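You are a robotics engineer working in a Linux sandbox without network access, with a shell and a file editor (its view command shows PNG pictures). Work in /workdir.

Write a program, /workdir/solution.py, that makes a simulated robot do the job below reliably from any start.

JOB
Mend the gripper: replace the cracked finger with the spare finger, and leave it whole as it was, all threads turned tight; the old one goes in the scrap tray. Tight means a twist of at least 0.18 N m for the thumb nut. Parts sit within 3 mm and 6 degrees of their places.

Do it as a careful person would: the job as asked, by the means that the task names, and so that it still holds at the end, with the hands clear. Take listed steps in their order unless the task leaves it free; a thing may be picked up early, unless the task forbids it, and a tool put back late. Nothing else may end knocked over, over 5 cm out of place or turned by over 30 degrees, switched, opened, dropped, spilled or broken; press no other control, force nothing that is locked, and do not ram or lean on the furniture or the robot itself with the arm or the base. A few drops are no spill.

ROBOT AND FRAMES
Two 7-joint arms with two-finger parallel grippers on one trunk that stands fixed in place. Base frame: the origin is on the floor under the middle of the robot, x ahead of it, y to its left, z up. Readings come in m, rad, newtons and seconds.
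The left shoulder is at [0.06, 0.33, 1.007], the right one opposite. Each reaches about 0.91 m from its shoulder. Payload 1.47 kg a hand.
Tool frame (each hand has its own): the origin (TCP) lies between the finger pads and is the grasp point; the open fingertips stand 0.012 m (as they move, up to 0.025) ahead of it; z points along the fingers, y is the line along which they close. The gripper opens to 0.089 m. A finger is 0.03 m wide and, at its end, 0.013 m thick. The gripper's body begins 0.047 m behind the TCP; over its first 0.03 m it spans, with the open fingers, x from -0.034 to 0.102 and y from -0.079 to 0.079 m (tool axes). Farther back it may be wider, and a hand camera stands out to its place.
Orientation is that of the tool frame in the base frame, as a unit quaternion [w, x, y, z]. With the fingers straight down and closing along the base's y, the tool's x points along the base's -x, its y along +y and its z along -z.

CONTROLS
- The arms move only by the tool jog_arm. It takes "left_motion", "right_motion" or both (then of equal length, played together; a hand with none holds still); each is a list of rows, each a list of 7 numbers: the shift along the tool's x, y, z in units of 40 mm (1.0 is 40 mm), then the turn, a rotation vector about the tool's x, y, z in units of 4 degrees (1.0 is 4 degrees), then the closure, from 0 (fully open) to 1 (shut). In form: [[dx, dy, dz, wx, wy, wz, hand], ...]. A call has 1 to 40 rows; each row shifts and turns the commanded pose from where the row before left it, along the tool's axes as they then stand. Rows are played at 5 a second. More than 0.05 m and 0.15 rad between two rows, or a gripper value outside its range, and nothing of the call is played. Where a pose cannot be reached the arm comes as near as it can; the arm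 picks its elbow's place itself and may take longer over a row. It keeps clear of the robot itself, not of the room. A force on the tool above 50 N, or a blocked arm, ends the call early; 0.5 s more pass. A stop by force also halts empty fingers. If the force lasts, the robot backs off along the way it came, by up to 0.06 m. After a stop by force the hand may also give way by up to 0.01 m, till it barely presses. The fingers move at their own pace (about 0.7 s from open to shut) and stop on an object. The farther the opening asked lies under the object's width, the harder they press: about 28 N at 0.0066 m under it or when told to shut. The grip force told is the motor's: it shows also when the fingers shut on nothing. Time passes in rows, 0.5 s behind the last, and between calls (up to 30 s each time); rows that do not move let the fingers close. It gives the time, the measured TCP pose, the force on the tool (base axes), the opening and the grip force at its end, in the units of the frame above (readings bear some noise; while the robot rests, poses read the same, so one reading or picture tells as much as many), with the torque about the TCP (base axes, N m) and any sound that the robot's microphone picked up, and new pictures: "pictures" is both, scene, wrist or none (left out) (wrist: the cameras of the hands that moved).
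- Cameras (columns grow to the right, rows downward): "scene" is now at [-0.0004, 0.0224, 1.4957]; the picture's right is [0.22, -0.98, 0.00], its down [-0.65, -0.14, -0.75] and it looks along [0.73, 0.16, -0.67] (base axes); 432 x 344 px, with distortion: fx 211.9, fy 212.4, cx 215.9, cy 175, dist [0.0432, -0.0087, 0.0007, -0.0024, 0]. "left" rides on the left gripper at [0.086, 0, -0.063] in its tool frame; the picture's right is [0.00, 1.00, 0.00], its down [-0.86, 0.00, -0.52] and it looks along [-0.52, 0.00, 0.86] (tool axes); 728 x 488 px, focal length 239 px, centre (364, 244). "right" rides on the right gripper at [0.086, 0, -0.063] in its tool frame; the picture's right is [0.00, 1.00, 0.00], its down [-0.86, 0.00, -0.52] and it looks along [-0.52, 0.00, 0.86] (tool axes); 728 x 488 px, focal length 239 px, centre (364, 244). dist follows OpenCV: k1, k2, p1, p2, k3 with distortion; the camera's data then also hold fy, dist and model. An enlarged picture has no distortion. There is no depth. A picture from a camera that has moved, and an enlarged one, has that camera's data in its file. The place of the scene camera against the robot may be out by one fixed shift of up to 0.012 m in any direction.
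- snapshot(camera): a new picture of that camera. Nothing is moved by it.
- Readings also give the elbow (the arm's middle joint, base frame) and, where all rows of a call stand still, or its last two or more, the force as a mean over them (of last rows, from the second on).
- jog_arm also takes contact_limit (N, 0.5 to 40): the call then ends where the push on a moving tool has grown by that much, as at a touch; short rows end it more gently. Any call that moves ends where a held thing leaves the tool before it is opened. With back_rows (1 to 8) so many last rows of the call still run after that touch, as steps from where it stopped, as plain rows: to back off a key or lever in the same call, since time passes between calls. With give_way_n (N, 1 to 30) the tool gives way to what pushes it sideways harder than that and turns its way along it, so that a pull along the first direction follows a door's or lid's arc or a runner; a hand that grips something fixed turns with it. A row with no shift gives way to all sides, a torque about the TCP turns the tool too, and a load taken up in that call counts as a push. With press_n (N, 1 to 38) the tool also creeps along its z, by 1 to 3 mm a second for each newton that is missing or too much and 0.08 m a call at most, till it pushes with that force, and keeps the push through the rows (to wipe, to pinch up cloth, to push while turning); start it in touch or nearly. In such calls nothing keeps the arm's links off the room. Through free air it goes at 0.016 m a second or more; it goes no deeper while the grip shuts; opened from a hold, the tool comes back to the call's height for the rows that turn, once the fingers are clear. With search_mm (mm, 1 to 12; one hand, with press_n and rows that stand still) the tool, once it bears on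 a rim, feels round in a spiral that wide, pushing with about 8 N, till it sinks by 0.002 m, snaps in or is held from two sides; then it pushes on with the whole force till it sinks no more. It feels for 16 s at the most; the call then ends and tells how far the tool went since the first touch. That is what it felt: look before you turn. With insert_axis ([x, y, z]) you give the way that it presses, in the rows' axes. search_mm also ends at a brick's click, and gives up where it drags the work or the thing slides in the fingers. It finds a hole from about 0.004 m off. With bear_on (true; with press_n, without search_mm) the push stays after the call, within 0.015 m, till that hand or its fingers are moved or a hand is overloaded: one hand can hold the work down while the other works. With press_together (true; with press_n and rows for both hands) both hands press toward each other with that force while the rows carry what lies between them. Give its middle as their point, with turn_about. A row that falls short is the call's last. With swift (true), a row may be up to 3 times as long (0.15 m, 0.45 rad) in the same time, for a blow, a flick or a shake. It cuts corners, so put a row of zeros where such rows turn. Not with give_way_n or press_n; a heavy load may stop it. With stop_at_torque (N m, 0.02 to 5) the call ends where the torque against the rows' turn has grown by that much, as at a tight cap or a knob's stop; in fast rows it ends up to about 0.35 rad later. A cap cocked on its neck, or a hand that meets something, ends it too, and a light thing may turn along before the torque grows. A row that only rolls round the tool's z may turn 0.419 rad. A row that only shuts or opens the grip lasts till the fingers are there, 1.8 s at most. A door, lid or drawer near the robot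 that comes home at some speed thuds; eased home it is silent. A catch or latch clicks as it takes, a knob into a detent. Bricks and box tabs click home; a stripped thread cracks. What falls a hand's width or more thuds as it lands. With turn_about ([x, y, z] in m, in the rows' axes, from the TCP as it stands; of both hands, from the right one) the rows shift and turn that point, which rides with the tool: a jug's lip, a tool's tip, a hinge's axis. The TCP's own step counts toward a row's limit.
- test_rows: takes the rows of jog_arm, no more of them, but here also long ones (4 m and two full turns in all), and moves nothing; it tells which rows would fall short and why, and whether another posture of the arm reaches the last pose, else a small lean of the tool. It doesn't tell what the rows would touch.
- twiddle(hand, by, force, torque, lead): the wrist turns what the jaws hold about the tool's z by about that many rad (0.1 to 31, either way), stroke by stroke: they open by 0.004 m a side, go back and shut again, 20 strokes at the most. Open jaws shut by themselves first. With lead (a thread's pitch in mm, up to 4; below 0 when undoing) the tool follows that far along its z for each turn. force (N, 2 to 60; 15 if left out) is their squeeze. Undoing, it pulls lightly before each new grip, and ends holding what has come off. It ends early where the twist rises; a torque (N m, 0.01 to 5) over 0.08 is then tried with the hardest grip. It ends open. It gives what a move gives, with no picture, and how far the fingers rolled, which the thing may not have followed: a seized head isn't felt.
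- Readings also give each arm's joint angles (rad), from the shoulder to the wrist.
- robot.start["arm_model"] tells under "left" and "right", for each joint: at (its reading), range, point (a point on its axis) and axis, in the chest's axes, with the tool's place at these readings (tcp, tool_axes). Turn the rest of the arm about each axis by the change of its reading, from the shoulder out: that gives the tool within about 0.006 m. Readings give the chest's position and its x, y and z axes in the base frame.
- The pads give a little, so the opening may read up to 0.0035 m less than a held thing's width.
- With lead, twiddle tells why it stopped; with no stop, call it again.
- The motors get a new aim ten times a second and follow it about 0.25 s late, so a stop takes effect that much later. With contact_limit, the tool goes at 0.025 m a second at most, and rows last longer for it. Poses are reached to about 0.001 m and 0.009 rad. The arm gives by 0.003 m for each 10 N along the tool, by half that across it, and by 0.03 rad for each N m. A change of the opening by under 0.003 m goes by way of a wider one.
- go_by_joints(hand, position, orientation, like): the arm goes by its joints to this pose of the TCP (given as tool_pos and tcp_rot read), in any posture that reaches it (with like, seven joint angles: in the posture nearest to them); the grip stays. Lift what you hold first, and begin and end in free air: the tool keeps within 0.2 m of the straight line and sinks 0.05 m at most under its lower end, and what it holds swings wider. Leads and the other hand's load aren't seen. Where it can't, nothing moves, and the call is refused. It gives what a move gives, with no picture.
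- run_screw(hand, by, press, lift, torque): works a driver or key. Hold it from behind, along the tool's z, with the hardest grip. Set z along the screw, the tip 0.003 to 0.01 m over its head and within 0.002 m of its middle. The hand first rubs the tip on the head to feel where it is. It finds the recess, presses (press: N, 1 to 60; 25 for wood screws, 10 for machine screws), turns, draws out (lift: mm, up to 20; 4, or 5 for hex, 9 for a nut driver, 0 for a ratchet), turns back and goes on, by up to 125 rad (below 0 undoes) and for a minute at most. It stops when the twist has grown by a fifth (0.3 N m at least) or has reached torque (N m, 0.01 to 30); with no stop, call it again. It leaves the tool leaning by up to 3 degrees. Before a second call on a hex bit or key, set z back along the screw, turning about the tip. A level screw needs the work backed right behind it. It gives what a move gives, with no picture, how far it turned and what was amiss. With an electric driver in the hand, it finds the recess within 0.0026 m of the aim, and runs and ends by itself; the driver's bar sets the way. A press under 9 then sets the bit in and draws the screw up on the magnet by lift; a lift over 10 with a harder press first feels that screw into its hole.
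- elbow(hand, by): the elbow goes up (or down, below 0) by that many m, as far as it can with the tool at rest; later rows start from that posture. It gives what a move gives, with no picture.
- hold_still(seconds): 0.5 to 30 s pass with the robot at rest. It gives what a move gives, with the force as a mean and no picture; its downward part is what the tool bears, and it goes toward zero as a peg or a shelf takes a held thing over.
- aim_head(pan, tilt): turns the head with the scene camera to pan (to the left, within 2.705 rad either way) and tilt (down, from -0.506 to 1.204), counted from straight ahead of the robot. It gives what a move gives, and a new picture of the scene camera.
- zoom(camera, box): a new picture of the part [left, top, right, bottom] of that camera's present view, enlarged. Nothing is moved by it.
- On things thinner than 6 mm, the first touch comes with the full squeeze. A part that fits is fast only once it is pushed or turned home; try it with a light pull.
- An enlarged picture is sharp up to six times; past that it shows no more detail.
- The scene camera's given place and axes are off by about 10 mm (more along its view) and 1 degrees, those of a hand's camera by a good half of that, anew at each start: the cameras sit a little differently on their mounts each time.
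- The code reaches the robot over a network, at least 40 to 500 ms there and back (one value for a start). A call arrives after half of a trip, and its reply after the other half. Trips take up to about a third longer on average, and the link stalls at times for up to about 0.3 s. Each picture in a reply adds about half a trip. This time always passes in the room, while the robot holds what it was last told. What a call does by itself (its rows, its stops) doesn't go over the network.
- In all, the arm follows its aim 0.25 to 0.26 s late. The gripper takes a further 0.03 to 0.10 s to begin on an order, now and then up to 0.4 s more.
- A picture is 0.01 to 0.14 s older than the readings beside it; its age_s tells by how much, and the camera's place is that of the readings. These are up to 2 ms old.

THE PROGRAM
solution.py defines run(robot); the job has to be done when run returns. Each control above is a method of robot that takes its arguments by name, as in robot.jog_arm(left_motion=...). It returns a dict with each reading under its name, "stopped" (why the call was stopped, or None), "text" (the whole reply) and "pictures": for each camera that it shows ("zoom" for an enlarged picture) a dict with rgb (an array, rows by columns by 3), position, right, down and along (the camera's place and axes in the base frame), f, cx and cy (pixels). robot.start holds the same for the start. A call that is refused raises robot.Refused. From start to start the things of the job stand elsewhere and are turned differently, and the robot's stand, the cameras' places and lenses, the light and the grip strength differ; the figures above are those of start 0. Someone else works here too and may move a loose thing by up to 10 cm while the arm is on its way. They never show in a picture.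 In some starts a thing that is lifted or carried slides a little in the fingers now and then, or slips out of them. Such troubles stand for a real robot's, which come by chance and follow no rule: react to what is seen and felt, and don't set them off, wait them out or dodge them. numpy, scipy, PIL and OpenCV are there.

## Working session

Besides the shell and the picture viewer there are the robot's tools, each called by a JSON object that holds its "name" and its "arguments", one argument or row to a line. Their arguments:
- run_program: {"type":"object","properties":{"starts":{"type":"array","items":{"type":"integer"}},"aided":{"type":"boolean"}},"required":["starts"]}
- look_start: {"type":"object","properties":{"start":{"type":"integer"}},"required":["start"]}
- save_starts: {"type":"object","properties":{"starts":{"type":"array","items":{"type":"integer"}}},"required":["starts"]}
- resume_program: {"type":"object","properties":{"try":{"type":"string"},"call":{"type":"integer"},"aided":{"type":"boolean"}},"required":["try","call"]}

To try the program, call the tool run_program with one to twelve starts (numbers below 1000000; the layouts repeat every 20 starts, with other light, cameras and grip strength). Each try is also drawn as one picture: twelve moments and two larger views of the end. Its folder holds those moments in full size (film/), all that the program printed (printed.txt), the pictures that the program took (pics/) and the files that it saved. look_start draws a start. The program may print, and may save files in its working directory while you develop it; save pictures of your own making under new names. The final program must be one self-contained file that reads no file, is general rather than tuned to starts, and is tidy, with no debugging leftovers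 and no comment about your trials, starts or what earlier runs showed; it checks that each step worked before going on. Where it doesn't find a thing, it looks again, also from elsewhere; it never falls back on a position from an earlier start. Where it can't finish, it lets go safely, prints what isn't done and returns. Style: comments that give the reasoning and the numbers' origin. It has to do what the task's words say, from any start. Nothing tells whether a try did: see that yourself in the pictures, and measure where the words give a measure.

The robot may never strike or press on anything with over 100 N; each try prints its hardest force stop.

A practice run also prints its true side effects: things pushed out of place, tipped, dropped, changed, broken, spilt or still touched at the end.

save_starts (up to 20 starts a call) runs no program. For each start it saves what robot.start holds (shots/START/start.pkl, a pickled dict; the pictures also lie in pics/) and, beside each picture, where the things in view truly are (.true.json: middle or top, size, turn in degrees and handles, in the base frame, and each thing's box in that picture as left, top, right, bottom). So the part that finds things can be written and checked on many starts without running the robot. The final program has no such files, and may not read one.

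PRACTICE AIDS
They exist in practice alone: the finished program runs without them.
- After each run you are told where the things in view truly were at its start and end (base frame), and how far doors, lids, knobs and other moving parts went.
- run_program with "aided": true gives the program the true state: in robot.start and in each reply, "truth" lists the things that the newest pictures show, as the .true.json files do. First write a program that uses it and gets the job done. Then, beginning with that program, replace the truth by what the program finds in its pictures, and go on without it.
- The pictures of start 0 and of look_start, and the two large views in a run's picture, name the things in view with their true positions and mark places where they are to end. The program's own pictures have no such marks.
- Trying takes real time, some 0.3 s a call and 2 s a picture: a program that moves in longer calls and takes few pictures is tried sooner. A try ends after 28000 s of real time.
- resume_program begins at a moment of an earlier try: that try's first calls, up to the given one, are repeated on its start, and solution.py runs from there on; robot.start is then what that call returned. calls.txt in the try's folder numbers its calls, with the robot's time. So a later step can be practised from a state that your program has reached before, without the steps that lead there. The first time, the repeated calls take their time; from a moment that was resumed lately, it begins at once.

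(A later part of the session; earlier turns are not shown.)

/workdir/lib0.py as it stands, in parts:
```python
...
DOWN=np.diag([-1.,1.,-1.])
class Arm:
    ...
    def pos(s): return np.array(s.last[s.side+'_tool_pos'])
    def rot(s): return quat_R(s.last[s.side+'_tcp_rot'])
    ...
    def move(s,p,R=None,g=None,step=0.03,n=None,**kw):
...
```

```bash
cd /workdir; ls -R runs/002_start0; head -c 3500 runs/002_start0/printed.txt; cat runs/002_start0/calls.txt
```

```text
runs/002_start0:
calls.txt
film
film.png
pics
printed.txt
solution.py

runs/002_start0/film:
00_0s.png
01_10s.png
02_10s.png
03_11s.png
04_11s.png
05_14s.png
06_14s.png
07_15s.png
08_15s.png
09_21s.png
10_21s.png
11_22s.png

runs/002_start0/pics:
000_left.json
000_left.png
000_right.json
000_right.png
000_scene.json
000_scene.png
001_zoom.json
001_zoom.png
002_zoom.json
002_zoom.png
004_zoom.json
004_zoom.png
005_zoom.json
005_zoom.png
007_right.json
007_right.png
009_zoom.json
009_zoom.png
010_right.json
010_right.png
010_scene.json
010_scene.png
011_zoom.json
011_zoom.png
012_right.json
012_right.png
012_scene.json
012_scene.png
013_right.json
013_right.png
013_scene.json
013_scene.png
015_right.json
015_right.png
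017_zoom.json
017_zoom.png
dict_keys(['stopped', 'text', 'time_s', 'left_tool_pos', 'left_tcp_rot', 'left_force', 'left_torque', 'left_width', 'left_grip_force', 'left_joint angles', 'left_elbow', 'right_tool_pos', 'right_tcp_rot', 'right_force', 'right_torque', 'right_width', 'right_grip_force', 'right_joint angles', 'right_elbow', 'chest position', 'chest axes', 'head pan, tilt', 'truth', 'pictures', 'arm_model'])
{'left': {'at': [1.12015, -0.63565, -0.85451, 2.24519, -0.47421, 1.37165, -2.66564], 'range': [[-3.05433, 3.05433], [-2.02458, 2.05949], [-3.05433, 3.05433], [-0.05236, 3.15905], [-3.05433, 3.05433], [-1.65806, 3.10669], [-3.05433, 3.05433]], 'point': [[0.06, 0.33, 0.0], [0.06, 0.33, 0.0], [-0.0158, 0.4866, 0.2358], [0.032, 0.4789, 0.2562], [0.3588, 0.3505, 0.256], [0.3588, 0.3505, 0.256], [0.4263, 0.3157, 0.159]], 'axis': [[0.0, 0.0, -1.0], [0.9001, 0.4356, 0.0], [0.2586, -0.5344, -0.8047], [0.3266, 0.8324, -0.4478], [-0.8715, 0.4485, 0.1981], [0.4576, 0.8892, -0.0002], [0.0004, 0.0001, 1.0]], 'slides': [False, False, False, False, False, False, False], 'tcp': [0.4263, 0.3157, 0.0092], 'tool_axes': [[-1.0, -0.0006, 0.0004], [-0.0006, 1.0, -0.0001], [-0.0004, -0.0001, -1.0]]}, 'right': {'at': [0.73932, -0.23161, -0.06929, 1.91707, -0.01588, 1.45543, -2.46824], 'range': [[-3.05433, 3.05433], [-2.02458, 2.05949], [-3.05433, 3.05433], [-0.05236, 3.15905], [-3.05433, 3.05433], [-1.65806, 3.10669], [-3.05433, 3.05433]], 'point': [[0.06, -0.33, 0.0], [0.06, -0.33, 0.0], [0.0103, -0.3753, 0.2852], [0.0504, -0.3436, 0.2972], [0.3241, -0.1268, 0.3348], [0.3241, -0.1268, 0.3348], [0.3835, -0.0794, 0.2378]], 'axis': [[0.0, 0.0, 1.0], [-0.6737, 0.739, 0.0], [-0.1696, -0.1546, 0.9733], [-0.6224, 0.7826, 0.0159], [0.7763, 0.6197, -0.115], [-0.6239, 0.7815, 0.0], [0.0, 0.0001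, -1.0]], 'slides': [False, False, False, False, False, False, False], 'tcp': [0.3835, -0.0794, 0.088], 'tool_axes': [[-1.0, -0.0004, 0.0], [-0.0004, 1.0, 0.0001], [0.0, 0.0001, -1.0]]}}
[{'name': 'orange finger', 'centre': [0.62, 0.136, 0.794], 'size': [0.026, 0.097, 0.012], 'yaw': -90.0, 'tilt': 0, 'foot_top_z': [0.788, 0.8]}, {'name': 'spare finger', 'centre': [0.541, -0.102, 0.746], 'size': [0.026, 0.097, 0.012], 'yaw': -169.0, 'tilt': 0, 'foot_top_z': [0.74, 0.752]}, {'name': 'clamp collar', 'centre': [0.657, 0.064, 0.804], 'size': [0.023, 0.023, 0.008], 'yaw': -90.0, 'tilt': 0, 'foot_top_z': [0.8, 0.808]}, {'name': 'thumb nut', 'centre': [0.657, 0.136, 0.817], 'size': [0.026, 0.026, 0.018], 'yaw': -90.0, 'tilt': 0, 'foot_top_z': [0.808, 0.826]}, {'name': 'thumb nut', 'centre': [0.657, 0.064, 0.817], 'size': [0.026, 0.026, 0.018], 'yaw': -90.0, 'tilt': 0, 'foot_top_z': [0.808, 0.826]}, {'name': 'cracked finger', 'centre': [0.62, 0.064, 0.794], 'size': [0.026, 0.097, 0.012], 'yaw': -90.0, 'tilt': 0, 'foot_top_z': [0.788, 0.8]}, {'name': 'scrap tray', 'top': [0.66, 0.34, 0.744], 'size': [0.1, 0.14], 'yaw': 90.0}, {'name': 'scrap tray', 'centre': [0.66, 0.34, 0.754], 'size': [0.11, 0.15, 0.028], 'yaw': -90.0, 'tilt': 0, 'foot_top_z': [0.74, 0.768]}]
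4.60 times; it has an f, cx and cy of its own
time_s: 2.4
left_tool_pos: [0.426, 0.3168, 1.0161]
left_tcp_rot: [0.0, -0.001, 1.0, 0.0]
left_force: [-1.4, 0.5, -0.1]
left_torque: [-0.04, -0.01, 0.01]
left_width: 0.0888
left_grip_force: 0.1
left_joint angles: [1.119, -0.637, -0.853, 2.246, -0.475, 1.372, -2.665]
left_elbow: [0.0351, 0.4787, 1.2643]
right_tool_pos: [0.448, -0.2015, 1.0882]
right_tcp_rot: [0.0, -0.001, 1.0, 0.001]
right_force: [-0.4, 11 0.2 s zoom
2 0.5 s zoom
3 2.4 s jog_arm
4 2.6 s zoom
5 2.9 s zoom
6 4.7 s jog_arm
7 9.3 s jog_arm
8 9.6 s zoom
9 11.2 s jog_arm
10 11.6 s zoom
11 13.7 s jog_arm
12 15.1 s jog_arm
13 18.5 s jog_arm
14 20.9 s jog_arm
15 21.3 s zoom
```

View /workdir/runs/002_start0/film.png

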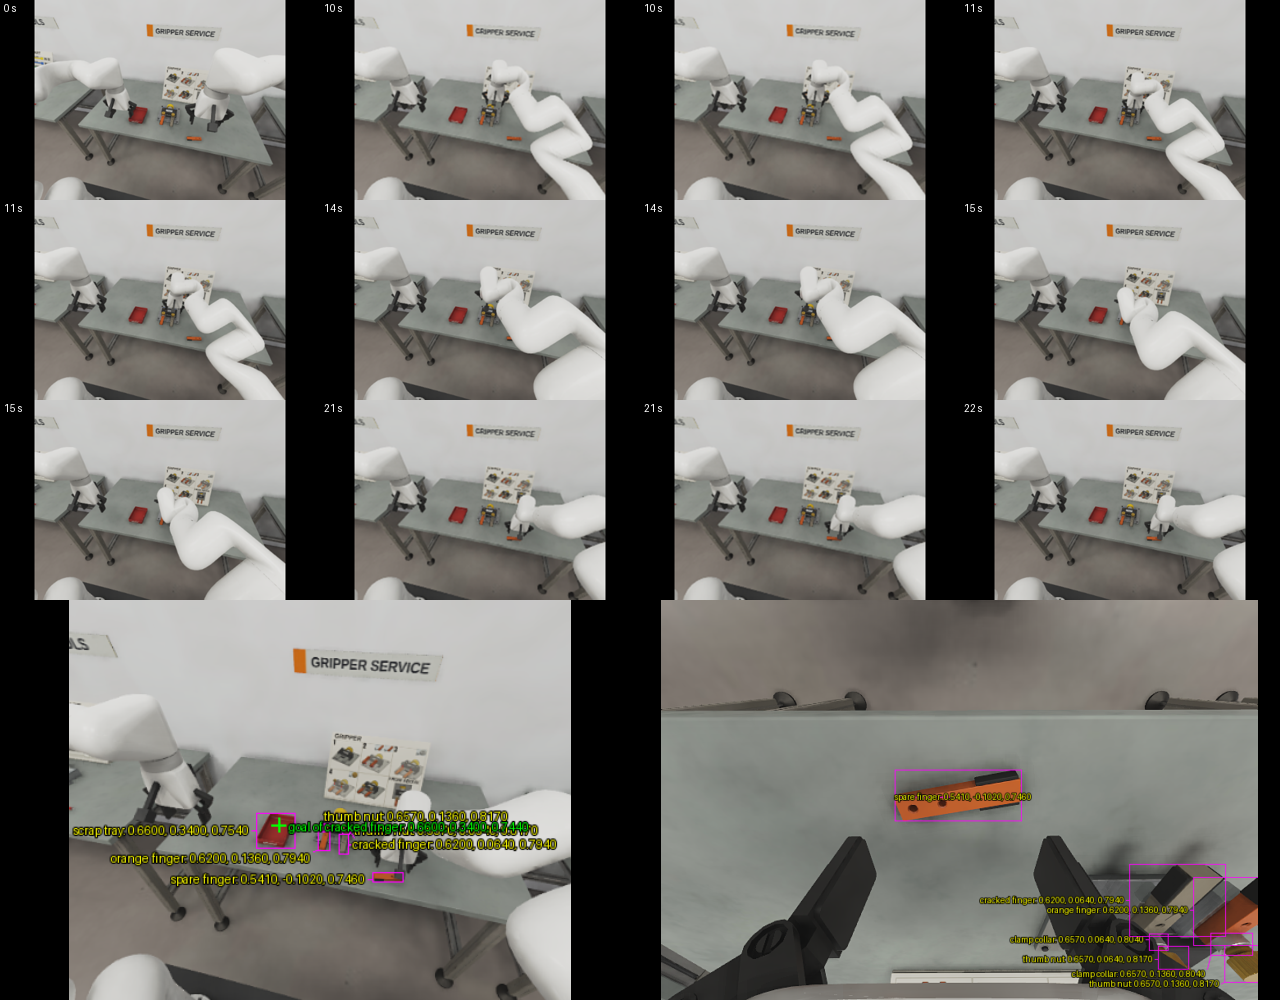

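View /workdir/runs/002_start0/pics/002_zoom.png

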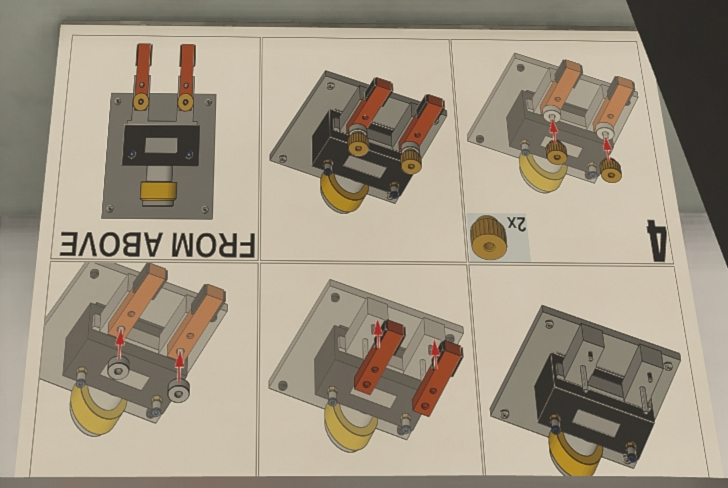

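View /workdir/runs/002_start0/pics/009_zoom.png

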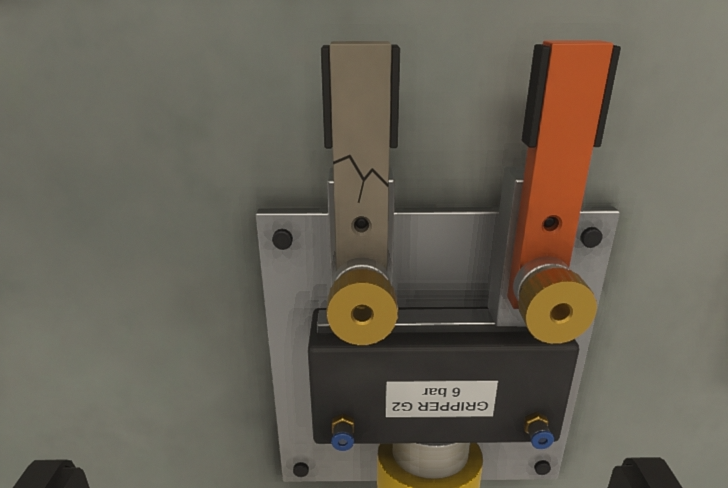

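View /workdir/runs/002_start0/pics/010_right.png

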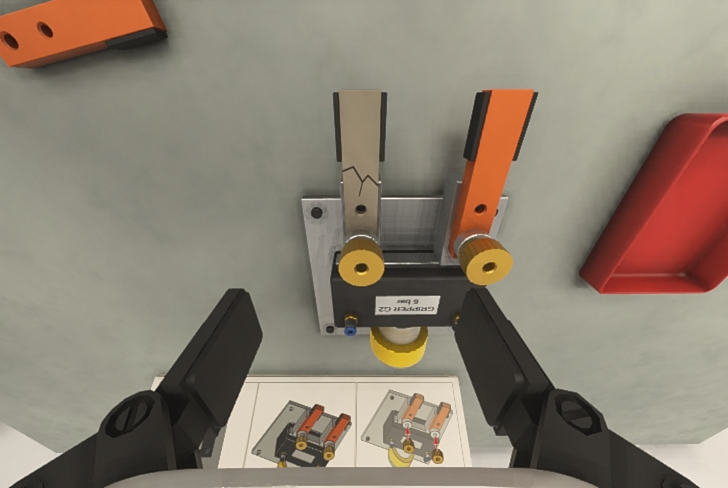

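View /workdir/runs/002_start0/pics/011_zoom.png

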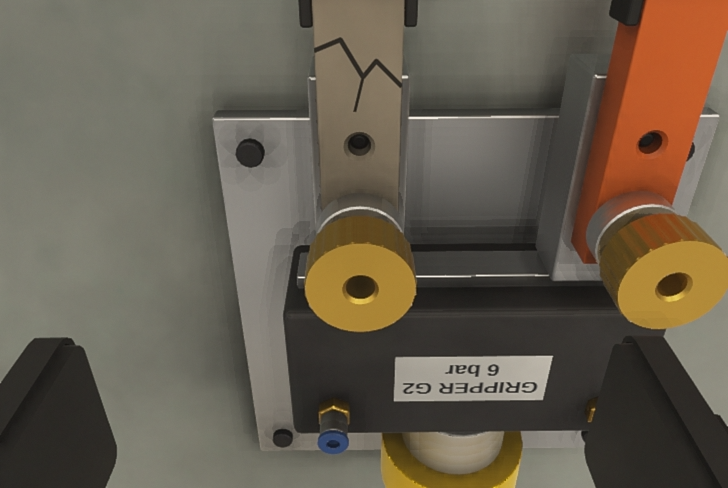

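View /workdir/runs/002_start0/pics/013_right.png

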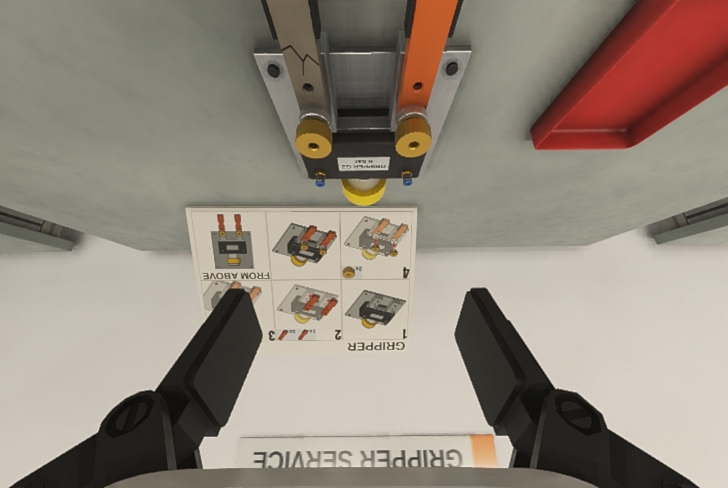

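View /workdir/runs/002_start0/pics/017_zoom.png

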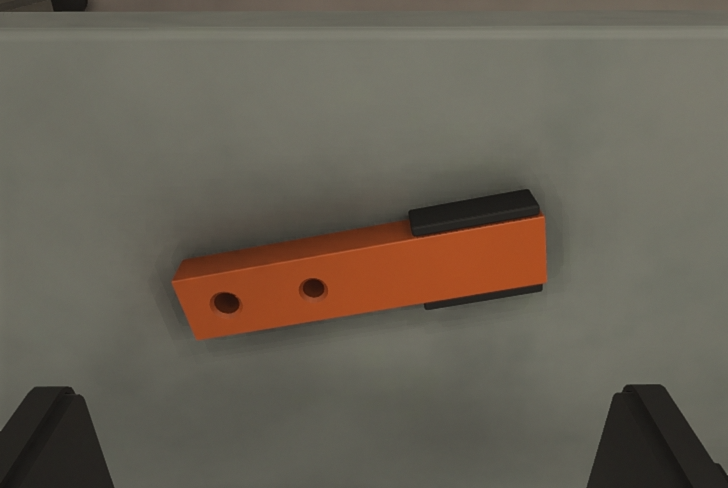

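```bash
cd /workdir; cat lib0.py > solution.py; cat >> solution.py <<'EOF'
def show(tag,r,side='right'):
    print(tag,r['time_s'],r[side+'_tool_pos'],r[side+'_tcp_rot'],'F',r[side+'_force'],'T',r[side+'_torque'],'w',r[side+'_width'],r[side+'_grip_force'],r['stopped'])
def run(robot):
    R=Arm(robot,'right')
    show('start',robot.start)
    r=R.move([0.56,-0.22,0.82],DOWN); show('cmd .56 -.22 .82',r)
    for i in range(3):
        r=robot.hold_still(seconds=0.5); show('hold',r)
    for i in range(3):
        r=robot.jog_arm(right_motion=[[0,0,0,0,0,0,0]]); show('zero',r)
    for i in range(4):
        r=robot.jog_arm(right_motion=[[0,0.0125,0,0,0,0,0]]); show('y+0.5mm',r)
    for i in range(4):
        r=robot.jog_arm(right_motion=[[0,-0.0125,0,0,0,0,0]]); show('y-0.5mm',r)
    for g in [0,0.2,0.4,0.5,0.6,0.7,0.75,0.8,0.9,1.0]:
        R.last=r; R.p=R.pos(); R.R=R.rot()
        r=R.move([0.56,-0.22,0.775],DOWN,g=g); 
        r=robot.jog_arm(right_motion=[[0,0,0,0,0,0,g]]*3,pictures='wrist'); show('g%.2f'%g,r)
        r=robot.jog_arm(right_motion=[[0,0,0.025,0,0,0,g]]*30,contact_limit=3); show('  touch',r)
        r=robot.hold_still(seconds=0.5); show('  hold',r)
    print(r['text'])
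    R.last=r; R.p=R.pos(); R.R=R.rot()
    r=R.move([0.56,-0.22,0.90],DOWN,g=0.5)
    r=R.move([0.657,0.064,0.90],DOWN); show('above',r)
    r=R.move([0.657,0.064,0.836],DOWN,pictures='wrist'); show('at',r)
    r=robot.twiddle(hand='right',by=-12,lead=-1.0,torque=0.5); print(r['text']); print([k for k in r.keys()]); print(r['truth'])
    r=robot.snapshot(camera='right');print(r['truth'])
EOF
```

```text
(no output)
```

{"name": "run_program", "arguments": {
  "starts": [0],
  "aided": true
}}

```text
start 0: the program ran to its end; ended at 162 s after 60 calls; force stops 0; side effects: none; picture: runs/003_start0/film.png
truly, at the start (base frame, m): orange finger middle [0.62, 0.136, 0.794], turned -90.0 degrees; spare finger middle [0.541, -0.102, 0.746], turned -169.0 degrees; clamp collar middle [0.657, 0.064, 0.804], turned -90.0 degrees; thumb nut middle [0.657, 0.136, 0.817], turned -90.0 degrees; thumb nut middle [0.657, 0.064, 0.817], turned -90.0 degrees; cracked finger middle [0.62, 0.064, 0.794], turned -90.0 degrees; scrap tray top [0.66, 0.34, 0.744], turned 90.0 degrees; scrap tray middle [0.66, 0.34, 0.754], turned -90.0 degrees
truly, at the end (base frame, m): orange finger middle [0.62, 0.136, 0.794], turned -90.0 degrees; clamp collar middle [0.657, 0.136, 0.804], turned -90.0 degrees; spare finger middle [0.541, -0.102, 0.746], turned -169.0 degrees; clamp collar middle [0.657, 0.064, 0.804], turned -90.0 degrees; thumb nut middle [0.657, 0.136, 0.817], turned -90.0 degrees; thumb nut middle [0.657, 0.064, 0.819], turned -122.0 degrees; cracked finger middle [0.62, 0.064, 0.794], turned -90.0 degrees; scrap tray top [0.66, 0.34, 0.744], turned 90.0 degrees; scrap tray middle [0.66, 0.34, 0.754], turned -90.0 degrees; leaflet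 middle [1.004, -0.013, 0.873], turned -91.0 degrees
yaw': -90.0, 'tilt': 0, 'foot_top_z': [0.8, 0.808]}, {'name': 'spare finger', 'centre': [0.541, -0.102, 0.746], 'size': [0.026, 0.097, 0.012], 'yaw': -169.0, 'tilt': 0, 'foot_top_z': [0.74, 0.752]}, {'name': 'clamp collar', 'centre': [0.657, 0.064, 0.804], 'size': [0.023, 0.023, 0.008], 'yaw': -90.0, 'tilt': 0, 'foot_top_z': [0.8, 0.808]}, {'name': 'thumb nut', 'centre': [0.657, 0.136, 0.817], 'size': [0.026, 0.026, 0.018], 'yaw': -90.0, 'tilt': 0, 'foot_top_z': [0.808, 0.826]}, {'name': 'thumb nut', 'centre': [0.657, 0.064, 0.819], 'size': [0.026, 0.026, 0.018], 'yaw': -122.0, 'tilt': 0, 'foot_top_z': [0.81, 0.828]}, {'name': 'cracked finger', 'centre': [0.62, 0.064, 0.794], 'size': [0.026, 0.097, 0.012], 'yaw': -90.0, 'tilt': 0, 'foot_top_z': [0.788, 0.8]}, {'name': 'scrap tray', 'top': [0.66, 0.34, 0.744], 'size': [0.1, 0.14], 'yaw': 90.0}, {'name': 'scrap tray', 'centre': [0.66, 0.34, 0.754], 'size': [0.11, 0.15, 0.028], 'yaw': -90.0, 'tilt': 0, 'foot_top_z': [0.74, 0.768]}, {'name': 'leaflet', 'centre': [1.004, -0.013, 0.873], 'size': [0.42, 0.193, 0.265], 'yaw': -91.0, 'tilt': 0, 'foot_top_z': [0.74, 1.005]}]
[{'name': 'orange finger', 'centre': [0.62, 0.136, 0.794], 'size': [0.026, 0.097, 0.012], 'yaw': -90.0, 'tilt': 0, 'foot_top_z': [0.788, 0.8]}, {'name': 'clamp collar', 'centre': [0.657, 0.136, 0.804], 'size': [0.023, 0.023, 0.008], 'yaw': -90.0, 'tilt': 0, 'foot_top_z': [0.8, 0.808]}, {'name': 'spare finger', 'centre': [0.541, -0.102, 0.746], 'size': [0.026, 0.097, 0.012], 'yaw': -169.0, 'tilt': 0, 'foot_top_z': [0.74, 0.752]}, {'name': 'clamp collar', 'centre': [0.657, 0.064, 0.804], 'size': [0.023, 0.023, 0.008], 'yaw': -90.0, 'tilt': 0, 'foot_top_z': [0.8, 0.808]}, {'name': 'thumb nut', 'centre': [0.657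, 0.136, 0.817], 'size': [0.026, 0.026, 0.018], 'yaw': -90.0, 'tilt': 0, 'foot_top_z': [0.808, 0.826]}, {'name': 'thumb nut', 'centre': [0.657, 0.064, 0.819], 'size': [0.026, 0.026, 0.018], 'yaw': -122.0, 'tilt': 0, 'foot_top_z': [0.81, 0.828]}, {'name': 'cracked finger', 'centre': [0.62, 0.064, 0.794], 'size': [0.026, 0.097, 0.012], 'yaw': -90.0, 'tilt': 0, 'foot_top_z': [0.788, 0.8]}, {'name': 'scrap tray', 'top': [0.66, 0.34, 0.744], 'size': [0.1, 0.14], 'yaw': 90.0}, {'name': 'scrap tray', 'centre': [0.66, 0.34, 0.754], 'size': [0.11, 0.15, 0.028], 'yaw': -90.0, 'tilt': 0, 'foot_top_z': [0.74, 0.768]}, {'name': 'leaflet', 'centre': [1.004, -0.013, 0.873], 'size': [0.42, 0.193, 0.265], 'yaw': -91.0, 'tilt': 0, 'foot_top_z': [0.74, 1.005]}]
```

```bash
cd /workdir; cat runs/003_start0/printed.txt | cut -c1-900 | grep -v '^left\|^chest\|^head' | head -100
```

```text
start 0.0 [0.3835, -0.0787, 1.0957] [0.0, 0.0, 1.0, 0.0] F [0.0, 0.8, 0.2] T [0.03, 0.04, 0.05] w 0.0889 0.1 None
cmd .56 -.22 .82 3.2 [0.5599, -0.2205, 0.8169] [-0.001, 0.0, 1.0, 0.0] F [-0.5, 0.9, -1.5] T [0.01, -0.01, -0.03] w 0.0889 0.0 None
hold 4.5 [0.5599, -0.2202, 0.8174] [0.0, 0.0, 1.0, 0.0] F [0.3, -0.1, 0.0] T [0.04, 0.01, -0.01] w 0.0889 0.1 None
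hold 5.7 [0.5599, -0.2202, 0.8173] [0.0, -0.001, 1.0, 0.0] F [-0.3, -0.8, 0.2] T [0.0, 0.01, 0.0] w 0.0889 0.1 None
hold 6.9 [0.5599, -0.2202, 0.8174] [0.0, -0.001, 1.0, 0.0] F [0.4, 0.5, -0.9] T [0.02, -0.01, 0.04] w 0.0889 0.1 None
zero 7.8 [0.5599, -0.2202, 0.8174] [0.0, -0.001, 1.0, 0.0] F [-0.4, 0.9, 0.0] T [0.0, 0.01, 0.0] w 0.0889 0.2 None
zero 8.7 [0.5599, -0.2202, 0.8174] [0.0, -0.001, 1.0, 0.0] F [0.1, 0.5, 0.2] T [0.0, -0.02, 0.03] w 0.0889 0.1 None
zero 9.7 [0.5599, -0.2202, 0.8174] [0.0, -0.001, 1.0, 0.0] F [0.1, -0.4, -0.3] T [0.02, -0.03, 0.02] w 0.0889 0.1 None
y+0.5mm 10.6 [0.5595, -0.2214, 0.818] [0.0, 0.0, 1.0, 0.0] F [0.7, 0.9, 0.1] T [-0.01, 0.01, 0.0] w 0.0889 0.0 None
y+0.5mm 11.5 [0.5595, -0.2214, 0.8179] [0.0, 0.0, 1.0, 0.0] F [0.5, -0.2, 0.3] T [-0.02, 0.0, 0.01] w 0.0889 0.0 None
y+0.5mm 12.4 [0.5599, -0.2201, 0.8189] [0.0, -0.001, 1.0, 0.0] F [-0.1, 0.7, -0.2] T [-0.02, -0.02, 0.01] w 0.0889 0.0 None
y+0.5mm 13.4 [0.5588, -0.2178, 0.82] [0.0, -0.001, 1.0, 0.0] F [0.1, -0.8, 0.3] T [0.03, -0.01, 0.0] w 0.0889 0.0 None
y-0.5mm 14.3 [0.5588, -0.2179, 0.82] [0.0, 0.0, 1.0, 0.0] F [0.1, 0.2, 1.0] T [-0.05, 0.03, -0.04] w 0.0889 0.1 None
y-0.5mm 15.3 [0.5594, -0.2195, 0.8188] [0.0, 0.0, 1.0, 0.0] F [-0.1, 0.3, 0.4] T [0.03, -0.01, 0.0] w 0.0889 0.0 None
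y-0.5mm 16.2 [0.5594, -0.2203, 0.8194] [0.0, 0.0, 1.0, 0.0] F [-1.0, -0.2, 0.0] T [-0.02, -0.03, 0.0] w 0.0889 0.1 None
y-0.5mm 17.2 [0.5594, -0.2202, 0.8194] [0.0, 0.0, 1.0, 0.0] F [0.5, -0.4, -1.2] T [0.02, 0.0, 0.0] w 0.0889 0.1 None
g0.00 19.7 [0.5589, -0.2193, 0.7734] [0.0, 0.0, 1.0, 0.0] F [0.5, -0.5, -0.2] T [-0.05, -0.01, 0.03] w 0.0889 0.0 None
  touch 25.6 [0.5609, -0.2204, 0.7516] [0.0, 0.0, 1.0, 0.0] F [0.5, 0.5, -0.7] T [-0.04, 0.03, -0.02] w 0.0889 0.1 stopped in row 25 (right hand): the force on the tool changed by as much as was asked; the commanded pose now lies on the row's line, as far along as the tool got
  hold 26.8 [0.5608, -0.2204, 0.7516] [0.0, 0.0, 1.0, 0.0] F [0.0, 1.4, -0.3] T [-0.01, 0.0, 0.01] w 0.0889 0.1 None
g0.20 29.7 [0.5582, -0.2201, 0.7761] [0.0, 0.0, 1.0, 0.0] F [0.2, 0.3, 0.2] T [-0.04, 0.02, 0.02] w 0.0708 0.0 None
  touch 34.2 [0.5589, -0.2195, 0.7583] [0.0, 0.0, 1.0, 0.0] F [0.0, -0.2, -0.2] T [0.03, 0.02, 0.01] w 0.0708 0.1 stopped in row 18 (right hand): the force on the tool changed by as much as was asked; the commanded pose now lies on the row's line, as far along as the tool got
  hold 35.5 [0.5589, -0.2195, 0.7583] [0.0, 0.0, 1.0, 0.0] F [0.7, -0.1, 0.3] T [0.0, 0.0, -0.05] w 0.0708 0.1 None
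g0.40 38.3 [0.5601, -0.2208, 0.7743] [0.0, 0.0, 1.0, 0.0] F [0.3, -0.1, 0.2] T [-0.02, -0.03, 0.0] w 0.0536 0.1 None
  touch 42.1 [0.5608, -0.2206, 0.7635] [0.0, 0.0, 1.0, 0.0] F [-0.2, -0.2, 0.3] T [-0.02, 0.0, 0.0] w 0.0536 0.0 stopped in row 15 (right hand): the force on the tool changed by as much as was asked; the commanded pose now lies on the row's line, as far along as the tool got
  hold 43.4 [0.5609, -0.2205, 0.7635] [0.0, 0.0, 1.0, 0.0] F [-0.5, 0.3, 0.5] T [0.0, -0.02, 0.01] w 0.0536 0.1 None
g0.50 45.6 [0.5602, -0.221, 0.7744] [0.0, 0.0, 1.0, 0.0] F [0.6, 0.0, 0.0] T [0.02, -0.01, 0.0] w 0.0448 0.0 None
  touch 49.0 [0.5593, -0.2208, 0.7635] [0.0, 0.0, 1.0, 0.0] F [0.3, -0.2, 0.8] T [-0.02, 0.01, 0.02] w 0.0448 0.0 stopped in row 13 (right hand): the force on the tool changed by as much as was asked; the commanded pose now lies on the row's line, as far along as the tool got
  hold 50.2 [0.5593, -0.2208, 0.7635] [0.0, 0.0, 1.0, 0.0] F [-0.3, 0.0, -0.6] T [-0.01, -0.02, 0.03] w 0.0448 0.0 None
g0.60 53.0 [0.5616, -0.2196, 0.7764] [0.0, 0.0, 1.0, 0.0] F [0.0, 0.1, 1.2] T [-0.01, 0.0, -0.01] w 0.0357 0.1 None
  touch 56.5 [0.5606, -0.2204, 0.7647] [0.0, 0.0, 1.0, 0.0] F [-0.3, -0.4, -0.5] T [-0.02, 0.01, -0.04] w 0.0357 0.1 stopped in row 13 (right hand): the force on the tool changed by as much as was asked; the commanded pose now lies on the row's line, as far along as the tool got
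  hold 57.7 [0.5606, -0.2204, 0.7647] [0.0, 0.0, 1.0, 0.0] F [-0.6, 0.9, -0.5] T [0.02, 0.02, 0.01] w 0.0357 0.2 None
g0.70 60.5 [0.56, -0.2202, 0.7736] [0.0, 0.0, 1.0, 0.0] F [-0.2, 0.0, -0.4] T [-0.01, -0.04, -0.02] w 0.027 0.0 None
  touch 63.7 [0.5592, -0.22, 0.7657] [0.0, 0.0, 1.0, 0.0] F [0.2, -0.6, -0.4] T [-0.02, -0.03, -0.01] w 0.027 0.0 stopped in row 12 (right hand): the force on the tool changed by as much as was asked; the commanded pose now lies on the row's line, as far along as the tool got
  hold 64.9 [0.5592, -0.22, 0.7657] [0.0, 0.0, 1.0, 0.0] F [0.0, 0.5, 0.5] T [0.01, -0.02, -0.02] w 0.027 0.2 None
g0.75 67.7 [0.5594, -0.2212, 0.7743] [0.0, 0.0, 1.0, 0.0] F [-0.6, 0.2, -1.1] T [-0.03, 0.0, 0.03] w 0.022 0.0 None
  touch 70.9 [0.56, -0.2199, 0.7651] [-0.001, 0.0, 1.0, 0.0] F [-0.4, -0.1, 0.6] T [0.02, -0.03, 0.01] w 0.022 0.0 stopped in row 12 (right hand): the force on the tool changed by as much as was asked; the commanded pose now lies on the row's line, as far along as the tool got
  hold 72.2 [0.5601, -0.2198, 0.7651] [0.0, 0.0, 1.0, 0.0] F [0.0, -0.1, 0.1] T [-0.02, -0.01, 0.0] w 0.022 0.0 None
g0.80 74.4 [0.561, -0.2188, 0.7744] [-0.001, 0.0, 1.0, 0.0] F [0.0, 0.0, 0.0] T [0.03, 0.01, 0.02] w 0.0181 0.0 None
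  touch 77.8 [0.5608, -0.22, 0.7656] [-0.001, 0.0, 1.0, 0.0] F [-0.6, 0.0, 0.2] T [0.02, -0.01, 0.0] w 0.0181 0.1 stopped in row 13 (right hand): the force on the tool changed by as much as was asked; the commanded pose now lies on the row's line, as far along as the tool got
  hold 79.0 [0.5608, -0.22, 0.7656] [-0.001, 0.0, 1.0, 0.0] F [-1.0, -0.3, 0.7] T [0.02, -0.03, 0.0] w 0.0181 0.0 None
g0.90 81.8 [0.5589, -0.2186, 0.7747] [-0.001, 0.0, 1.0, 0.0] F [0.4, 0.0, 1.1] T [0.01, 0.01, 0.04] w 0.008 0.0 None
  touch 84.9 [0.5605, -0.219, 0.7641] [-0.001, 0.0, 1.0, 0.0] F [0.1, -0.7, -0.5] T [0.0, 0.01, 0.0] w 0.008 0.0 stopped in row 12 (right hand): the force on the tool changed by as much as was asked; the commanded pose now lies on the row's line, as far along as the tool got
  hold 86.1 [0.5605, -0.2189, 0.7641] [-0.001, 0.0, 1.0, 0.0] F [-0.2, 0.2, -0.2] T [0.01, -0.04, 0.0] w 0.008 0.0 None
g1.00 88.9 [0.5597, -0.2217, 0.7746] [0.001, 0.0, 1.0, 0.0] F [0.0, -0.5, -1.2] T [0.02, 0.0, 0.01] w 0.0002 22.5 None
  touch 92.4 [0.5595, -0.2201, 0.7655] [0.001, 0.0, 1.0, 0.0] F [0.5, -0.2, -0.1] T [0.0, 0.04, 0.0] w 0.0002 22.7 stopped in row 13 (right hand): the force on the tool changed by as much as was asked; the commanded pose now lies on the row's line, as far along as the tool got
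  hold 93.7 [0.5597, -0.22, 0.7655] [0.001, 0.0, 1.0, 0.0] F [0.2, 0.2, -0.5] T [0.02, 0.0, -0.02] w 0.0002 22.5 None
time_s: 93.7
right_tool_pos: [0.5597, -0.22, 0.7655]
right_tcp_rot: [0.001, 0.0, 1.0, 0.0]
right_force: [0.2, 0.2, -0.5]
right_mean force: [0.1, -0.14, 0.0]
right_torque: [0.02, 0.0, -0.02]
right_width: 0.0002
right_grip_force: 22.5
right_joint angles: [0.213, 0.454, 0.005, 2.077, -0.003, 0.609, -2.922]
right_elbow: [0.2292, -0.2932, 1.2508]
above 100.8 [0.6534, 0.0627, 0.8988] [0.004, 0.001, 1.0, 0.003] F [-0.2, 0.1, -0.4] T [0.01, -0.07, 0.03] w 0.0445 0.2 None
at 102.4 [0.6546, 0.063, 0.8357] [0.0, 0.0, 1.0, 0.002] F [0.5, 0.3, 0.5] T [-0.02, -0.05, -0.02] w 0.0445 0.0 None
time_s: 161.2
right_tool_pos: [0.6575, 0.0637, 0.8387]
right_tcp_rot: [-0.002, 0.277, 0.961, 0.004]
right_force: [-0.9, -0.6, 0.1]
right_mean force: [0.05, 0.09, 0.2]
right_torque: [-0.05, 0.01, 0.0]
right_width: 0.0388
right_grip_force: 0.1
right_joint angles: [0.449, 1.159, 0.394, 0.649, -0.358, 1.372, -1.894]
right_elbow: [0.3109, -0.1855, 1.0796]
fingers rolled: -12.008
strokes: 5
['stopped', 'text', 'time_s', 'left_tool_pos', 'left_tcp_rot', 'left_force', 'left_mean force', 'left_torque', 'left_width', 'left_grip_force', 'left_joint angles', 'left_elbow', 'right_tool_pos', 'right_tcp_rot', 'right_force', 'right_mean force', 'right_torque', 'right_width', 'right_grip_force', 'right_joint angles', 'right_elbow', 'chest position', 'chest axes', 'head pan, tilt', 'fingers rolled', 'strokes', 'truth', 'pictures']
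[{'name': 'orange finger', 'centre': [0.62, 0.136, 0.794], 'size': [0.026, 0.097, 0.012], 'yaw': -90.0, 'tilt': 0, 'foot_top_z': [0.788, 0.8]}, {'name': 'clamp collar', 'centre': [0.657, 0.136, 0.804], 'size': [0.023, 0.023, 0.008], 'yaw': -90.0, 'tilt': 0, 'foot_top_z': [0.8, 0.808]}, {'name': 'spare finger', 'centre': [0.541, -0.102, 0.746], 'size': [0.026, 0.097, 0.012], 'yaw': -169.0, 'tilt': 0, 'foot_top_z': [0.74, 0.752]}, {'name': 'clamp collar', 'centre': [0.657, 0.064, 0.804], 'size': [0.023, 0.023, 0.008], 'yaw': -90.0, 'tilt': 0, 'foot_top_z': [0.8, 0.808]}, {'name': 'thumb nut', 'centre': [0.657, 0.136, 0.817], 'size': [0.026, 0.026, 0.018], 'yaw': -90.0, 'tilt': 0, 'foot_top_z': [0.808, 0.826]}, {'name': 'thumb nut', 'centre': [0.657, 0.064, 0.819], 'size': [0.026, 0.026, 0.018], 'yaw': -122.0, 'tilt': 0, 'foot_top_z': [0.81, 0.828]}, {'name': 'cracked finger', 'centre': [0.
[{'name': 'orange finger', 'centre': [0.62, 0.136, 0.794], 'size': [0.026, 0.097, 0.012], 'yaw': -90.0, 'tilt': 0, 'foot_top_z': [0.788, 0.8]}, {'name': 'clamp collar', 'centre': [0.657, 0.136, 0.804], 'size': [0.023, 0.023, 0.008], 'yaw': -90.0, 'tilt': 0, 'foot_top_z': [0.8, 0.808]}, {'name': 'spare finger', 'centre': [0.541, -0.102, 0.746], 'size': [0.026, 0.097, 0.012], 'yaw': -169.0, 'tilt': 0, 'foot_top_z': [0.74, 0.752]}, {'name': 'clamp collar', 'centre': [0.657, 0.064, 0.804], 'size': [0.023, 0.023, 0.008], 'yaw': -90.0, 'tilt': 0, 'foot_top_z': [0.8, 0.808]}, {'name': 'thumb nut', 'centre': [0.657, 0.136, 0.817], 'size': [0.026, 0.026, 0.018], 'yaw': -90.0, 'tilt': 0, 'foot_top_z': [0.808, 0.826]}, {'name': 'thumb nut', 'centre': [0.657, 0.064, 0.819], 'size': [0.026, 0.026, 0.018], 'yaw': -122.0, 'tilt': 0, 'foot_top_z': [0.81, 0.828]}, {'name': 'cracked finger', 'centre': [0.
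```

```bash
cd /workdir; cat >> lib0.py <<'EOF'
def show(tag,r,side='right'):
    print(tag,r['time_s'],r[side+'_tool_pos'],r[side+'_tcp_rot'],'F',r[side+'_force'],'T',r[side+'_torque'],'w',r[side+'_width'],r[side+'_grip_force'],r['stopped'])
def extra(r):
    print('   ',[l for l in r['text'].split('\n') if not l.startswith(('left_','right_','chest','head','time'))])
def tr(r,*names):
    print('    truth',[(t['name'],t.get('centre'),t['yaw'],t.get('tilt')) for t in r.get('truth',[]) if t['name'].startswith(names)])
def zoom_at(robot,arm,pt,half,cam):
    d=np.array(pt)-cam['position']; z=d@cam['along']
    u=cam['cx']+cam['f']*(d@cam['right'])/z; v=cam['cy']+cam['f']*(d@cam['down'])/z
    h=half*cam['f']/z
    return robot.zoom(camera=arm.side,box=[int(u-1.49*h),int(v-h),int(u+1.49*h),int(v+h)])
def nominal(arm):
    R=arm.rot();p=arm.pos()
    return dict(position=p+R@np.array([0.086,0,-0.063]),right=R@np.array([0,1.,0]),down=R@np.array([-0.8556,0,-0.5176]),along=R@np.array([-0.5176,0,0.8556]),f=238.8,cx=364,cy=244)
EOF
cat lib0.py > solution.py; cat >> solution.py <<'EOF'
def run(robot):
    L=Arm(robot,'left'); R=Arm(robot,'right')
    R.move([0.40,-0.3,1.05],DOWN)
    rng=np.random.default_rng(0)
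    N=np.array([0.657,0.064,0.826]);log=[]
    r=L.move([0.657,0.064,0.90],DOWN)
    for i in range(16):
        p=np.array([0.657,0.064,0.87])+rng.normal(size=3)*(0.0005 if i<8 else 0.003)
        r=L.move(p,DOWN); 
        r=robot.hold_still(seconds=0.5);L.last=r
        z=zoom_at(robot,L,N,0.024,nominal(L))
        show(str(p.round(4)),r,'left')
        log.append(dict(cmd=p,r={k:v for k,v in r.items() if k!='pictures'},pic=z['pictures']['zoom']))
    pickle.dump(log,open('log1.pkl','wb'))
    r=L.move([0.657,0.064,0.87],DOWN,g=0.5)
    r=L.move([0.657,0.064,0.836],DOWN,pictures='wrist'); show('at',r,'left')
    for i in range(4):
        r=robot.twiddle(hand='left',by=-31,lead=-1.0,torque=0.5); show('tw',r,'left'); extra(r)
        s=robot.snapshot(camera='left'); tr(s,'thumb')
        if r['left_grip_force']>3: break
    r=robot.jog_arm(left_motion=[[0,0,-0.25,0,0,0,1]]*4,pictures='wrist'); show('up',r,'left');tr(r,'thumb','clamp')
    robot.zoom(camera='left',box=[244,220,484,400])
    robot.zoom(camera='scene',box=[200,170,272,228])
EOF
```

```text
(no output)
```

{"name": "run_program", "arguments": {
  "starts": [0],
  "aided": true
}}

```text
start 0: the program ran to its end; ended at 309 s after 63 calls; force stops 0; side effects: gr nut r is still touched; picture: runs/004_start0/film.png
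truly, at the start (base frame, m): orange finger middle [0.62, 0.136, 0.794], turned -90.0 degrees; spare finger middle [0.541, -0.102, 0.746], turned -169.0 degrees; clamp collar middle [0.657, 0.064, 0.804], turned -90.0 degrees; thumb nut middle [0.657, 0.136, 0.817], turned -90.0 degrees; thumb nut middle [0.657, 0.064, 0.817], turned -90.0 degrees; cracked finger middle [0.62, 0.064, 0.794], turned -90.0 degrees; scrap tray top [0.66, 0.34, 0.744], turned 90.0 degrees; scrap tray middle [0.66, 0.34, 0.754], turned -90.0 degrees
truly, at the end (base frame, m): orange finger middle [0.62, 0.136, 0.794], turned -90.0 degrees; clamp collar middle [0.657, 0.136, 0.804], turned -90.0 degrees; spare finger middle [0.541, -0.102, 0.746], turned -169.0 degrees; clamp collar middle [0.657, 0.064, 0.804], turned -90.0 degrees; thumb nut middle [0.657, 0.136, 0.817], turned -90.0 degrees; thumb nut middle [0.657, 0.063, 0.86], turned 60.0 degrees; cracked finger middle [0.62, 0.064, 0.794], turned -90.0 degrees; scrap tray top [0.66, 0.34, 0.744], turned 90.0 degrees; scrap tray middle [0.66, 0.34, 0.754], turned -90.0 degrees; leaflet middle [1.004, -0.013, 0.873], turned -91.0 degrees
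03, 0.0] w 0.0888 0.0 None
[0.654  0.0634 0.8695] 33.2 [0.6525, 0.0625, 0.8717] [0.0, -0.001, 1.0, 0.0] F [-0.4, 0.9, 0.3] T [0.0, 0.01, 0.03] w 0.0888 0.1 None
[0.6586 0.0646 0.8711] 35.7 [0.6583, 0.0622, 0.8714] [0.0, -0.001, 1.0, 0.0] F [0.3, -1.1, -0.8] T [0.01, 0.02, 0.01] w 0.0888 0.1 None
[0.655  0.0636 0.8724] 38.2 [0.6548, 0.0622, 0.8728] [0.0, -0.001, 1.0, 0.0] F [0.6, 0.0, 0.0] T [0.02, -0.01, 0.0] w 0.0888 0.0 None
[0.6615 0.0602 0.8745] 40.7 [0.6611, 0.0584, 0.8753] [0.0, -0.001, 1.0, 0.0] F [-0.3, 0.0, -0.6] T [-0.01, -0.02, 0.03] w 0.0888 0.0 None
[0.661  0.0663 0.8708] 43.2 [0.6607, 0.0633, 0.8731] [0.0, -0.001, 1.0, 0.0] F [-0.2, 0.6, 0.1] T [-0.01, 0.0, -0.03] w 0.0888 0.0 None
[0.6561 0.0684 0.8759] 45.7 [0.6564, 0.0665, 0.8776] [0.0, -0.001, 1.0, 0.0] F [-0.3, 0.0, 0.6] T [-0.01, -0.02, -0.04] w 0.0888 0.1 None
at 48.7 [0.657, 0.0625, 0.8378] [0.0, -0.001, 1.0, 0.0] F [0.1, -0.6, -0.3] T [-0.02, -0.02, -0.01] w 0.045 0.0 None
tw 114.4 [0.6563, 0.0652, 0.8406] [0.006, 0.425, 0.905, -0.002] F [1.0, 0.0, 0.8] T [0.01, 0.01, -0.02] w 0.039 0.0 None
    ['fingers rolled: -17.977', 'strokes: 6']
    truth [('thumb nut', [0.657, 0.136, 0.817], -90.0, 0), ('thumb nut', [0.657, 0.064, 0.82], -140.0, 0)]
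tw 187.8 [0.6561, 0.0636, 0.8427] [0.007, 0.26, 0.965, 0.004] F [0.2, -0.4, -0.7] T [0.03, 0.01, -0.01] w 0.039 0.1 None
    ['fingers rolled: -16.057', 'strokes: 6']
    truth [('thumb nut', [0.657, 0.136, 0.817], -90.0, 0), ('thumb nut', [0.657, 0.064, 0.822], 58.0, 0)]
tw 241.6 [0.6555, 0.064, 0.8458] [-0.002, 0.71, 0.704, 0.008] F [-0.8, -0.7, 0.5] T [-0.02, 0.0, 0.0] w 0.039 0.0 it turns too hard, or the strokes slip, at about 0.41 N m
    ['fingers rolled: -7.679', 'strokes: 5', 'stopped: it turns too hard, or the strokes slip, at about 0.41 N m']
    truth [('thumb nut', [0.657, 0.136, 0.817], -90.0, 0), ('thumb nut', [0.657, 0.064, 0.823], 59.0, 0)]
tw 306.3 [0.6574, 0.0649, 0.8477] [-0.002, 0.276, 0.961, 0.006] F [0.0, 0.4, 0.2] T [0.0, 0.01, 0.0] w 0.039 0.2 None
    ['fingers rolled: -13.614', 'strokes: 5']
    truth [('thumb nut', [0.657, 0.136, 0.817], -90.0, 0), ('thumb nut', [0.657, 0.064, 0.823], 60.0, 0)]
up 308.3 [0.656, 0.0637, 0.8862] [-0.002, 0.276, 0.961, 0.008] F [0.6, 1.0, -0.1] T [-0.03, 0.01, -0.02] w 0.026 27.9 None
    truth [('clamp collar', [0.657, 0.136, 0.804], -90.0, 0), ('clamp collar', [0.657, 0.064, 0.804], -90.0, 0), ('thumb nut', [0.657, 0.136, 0.817], -90.0, 0), ('thumb nut', [0.657, 0.063, 0.86], 60.0, 1)]
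```

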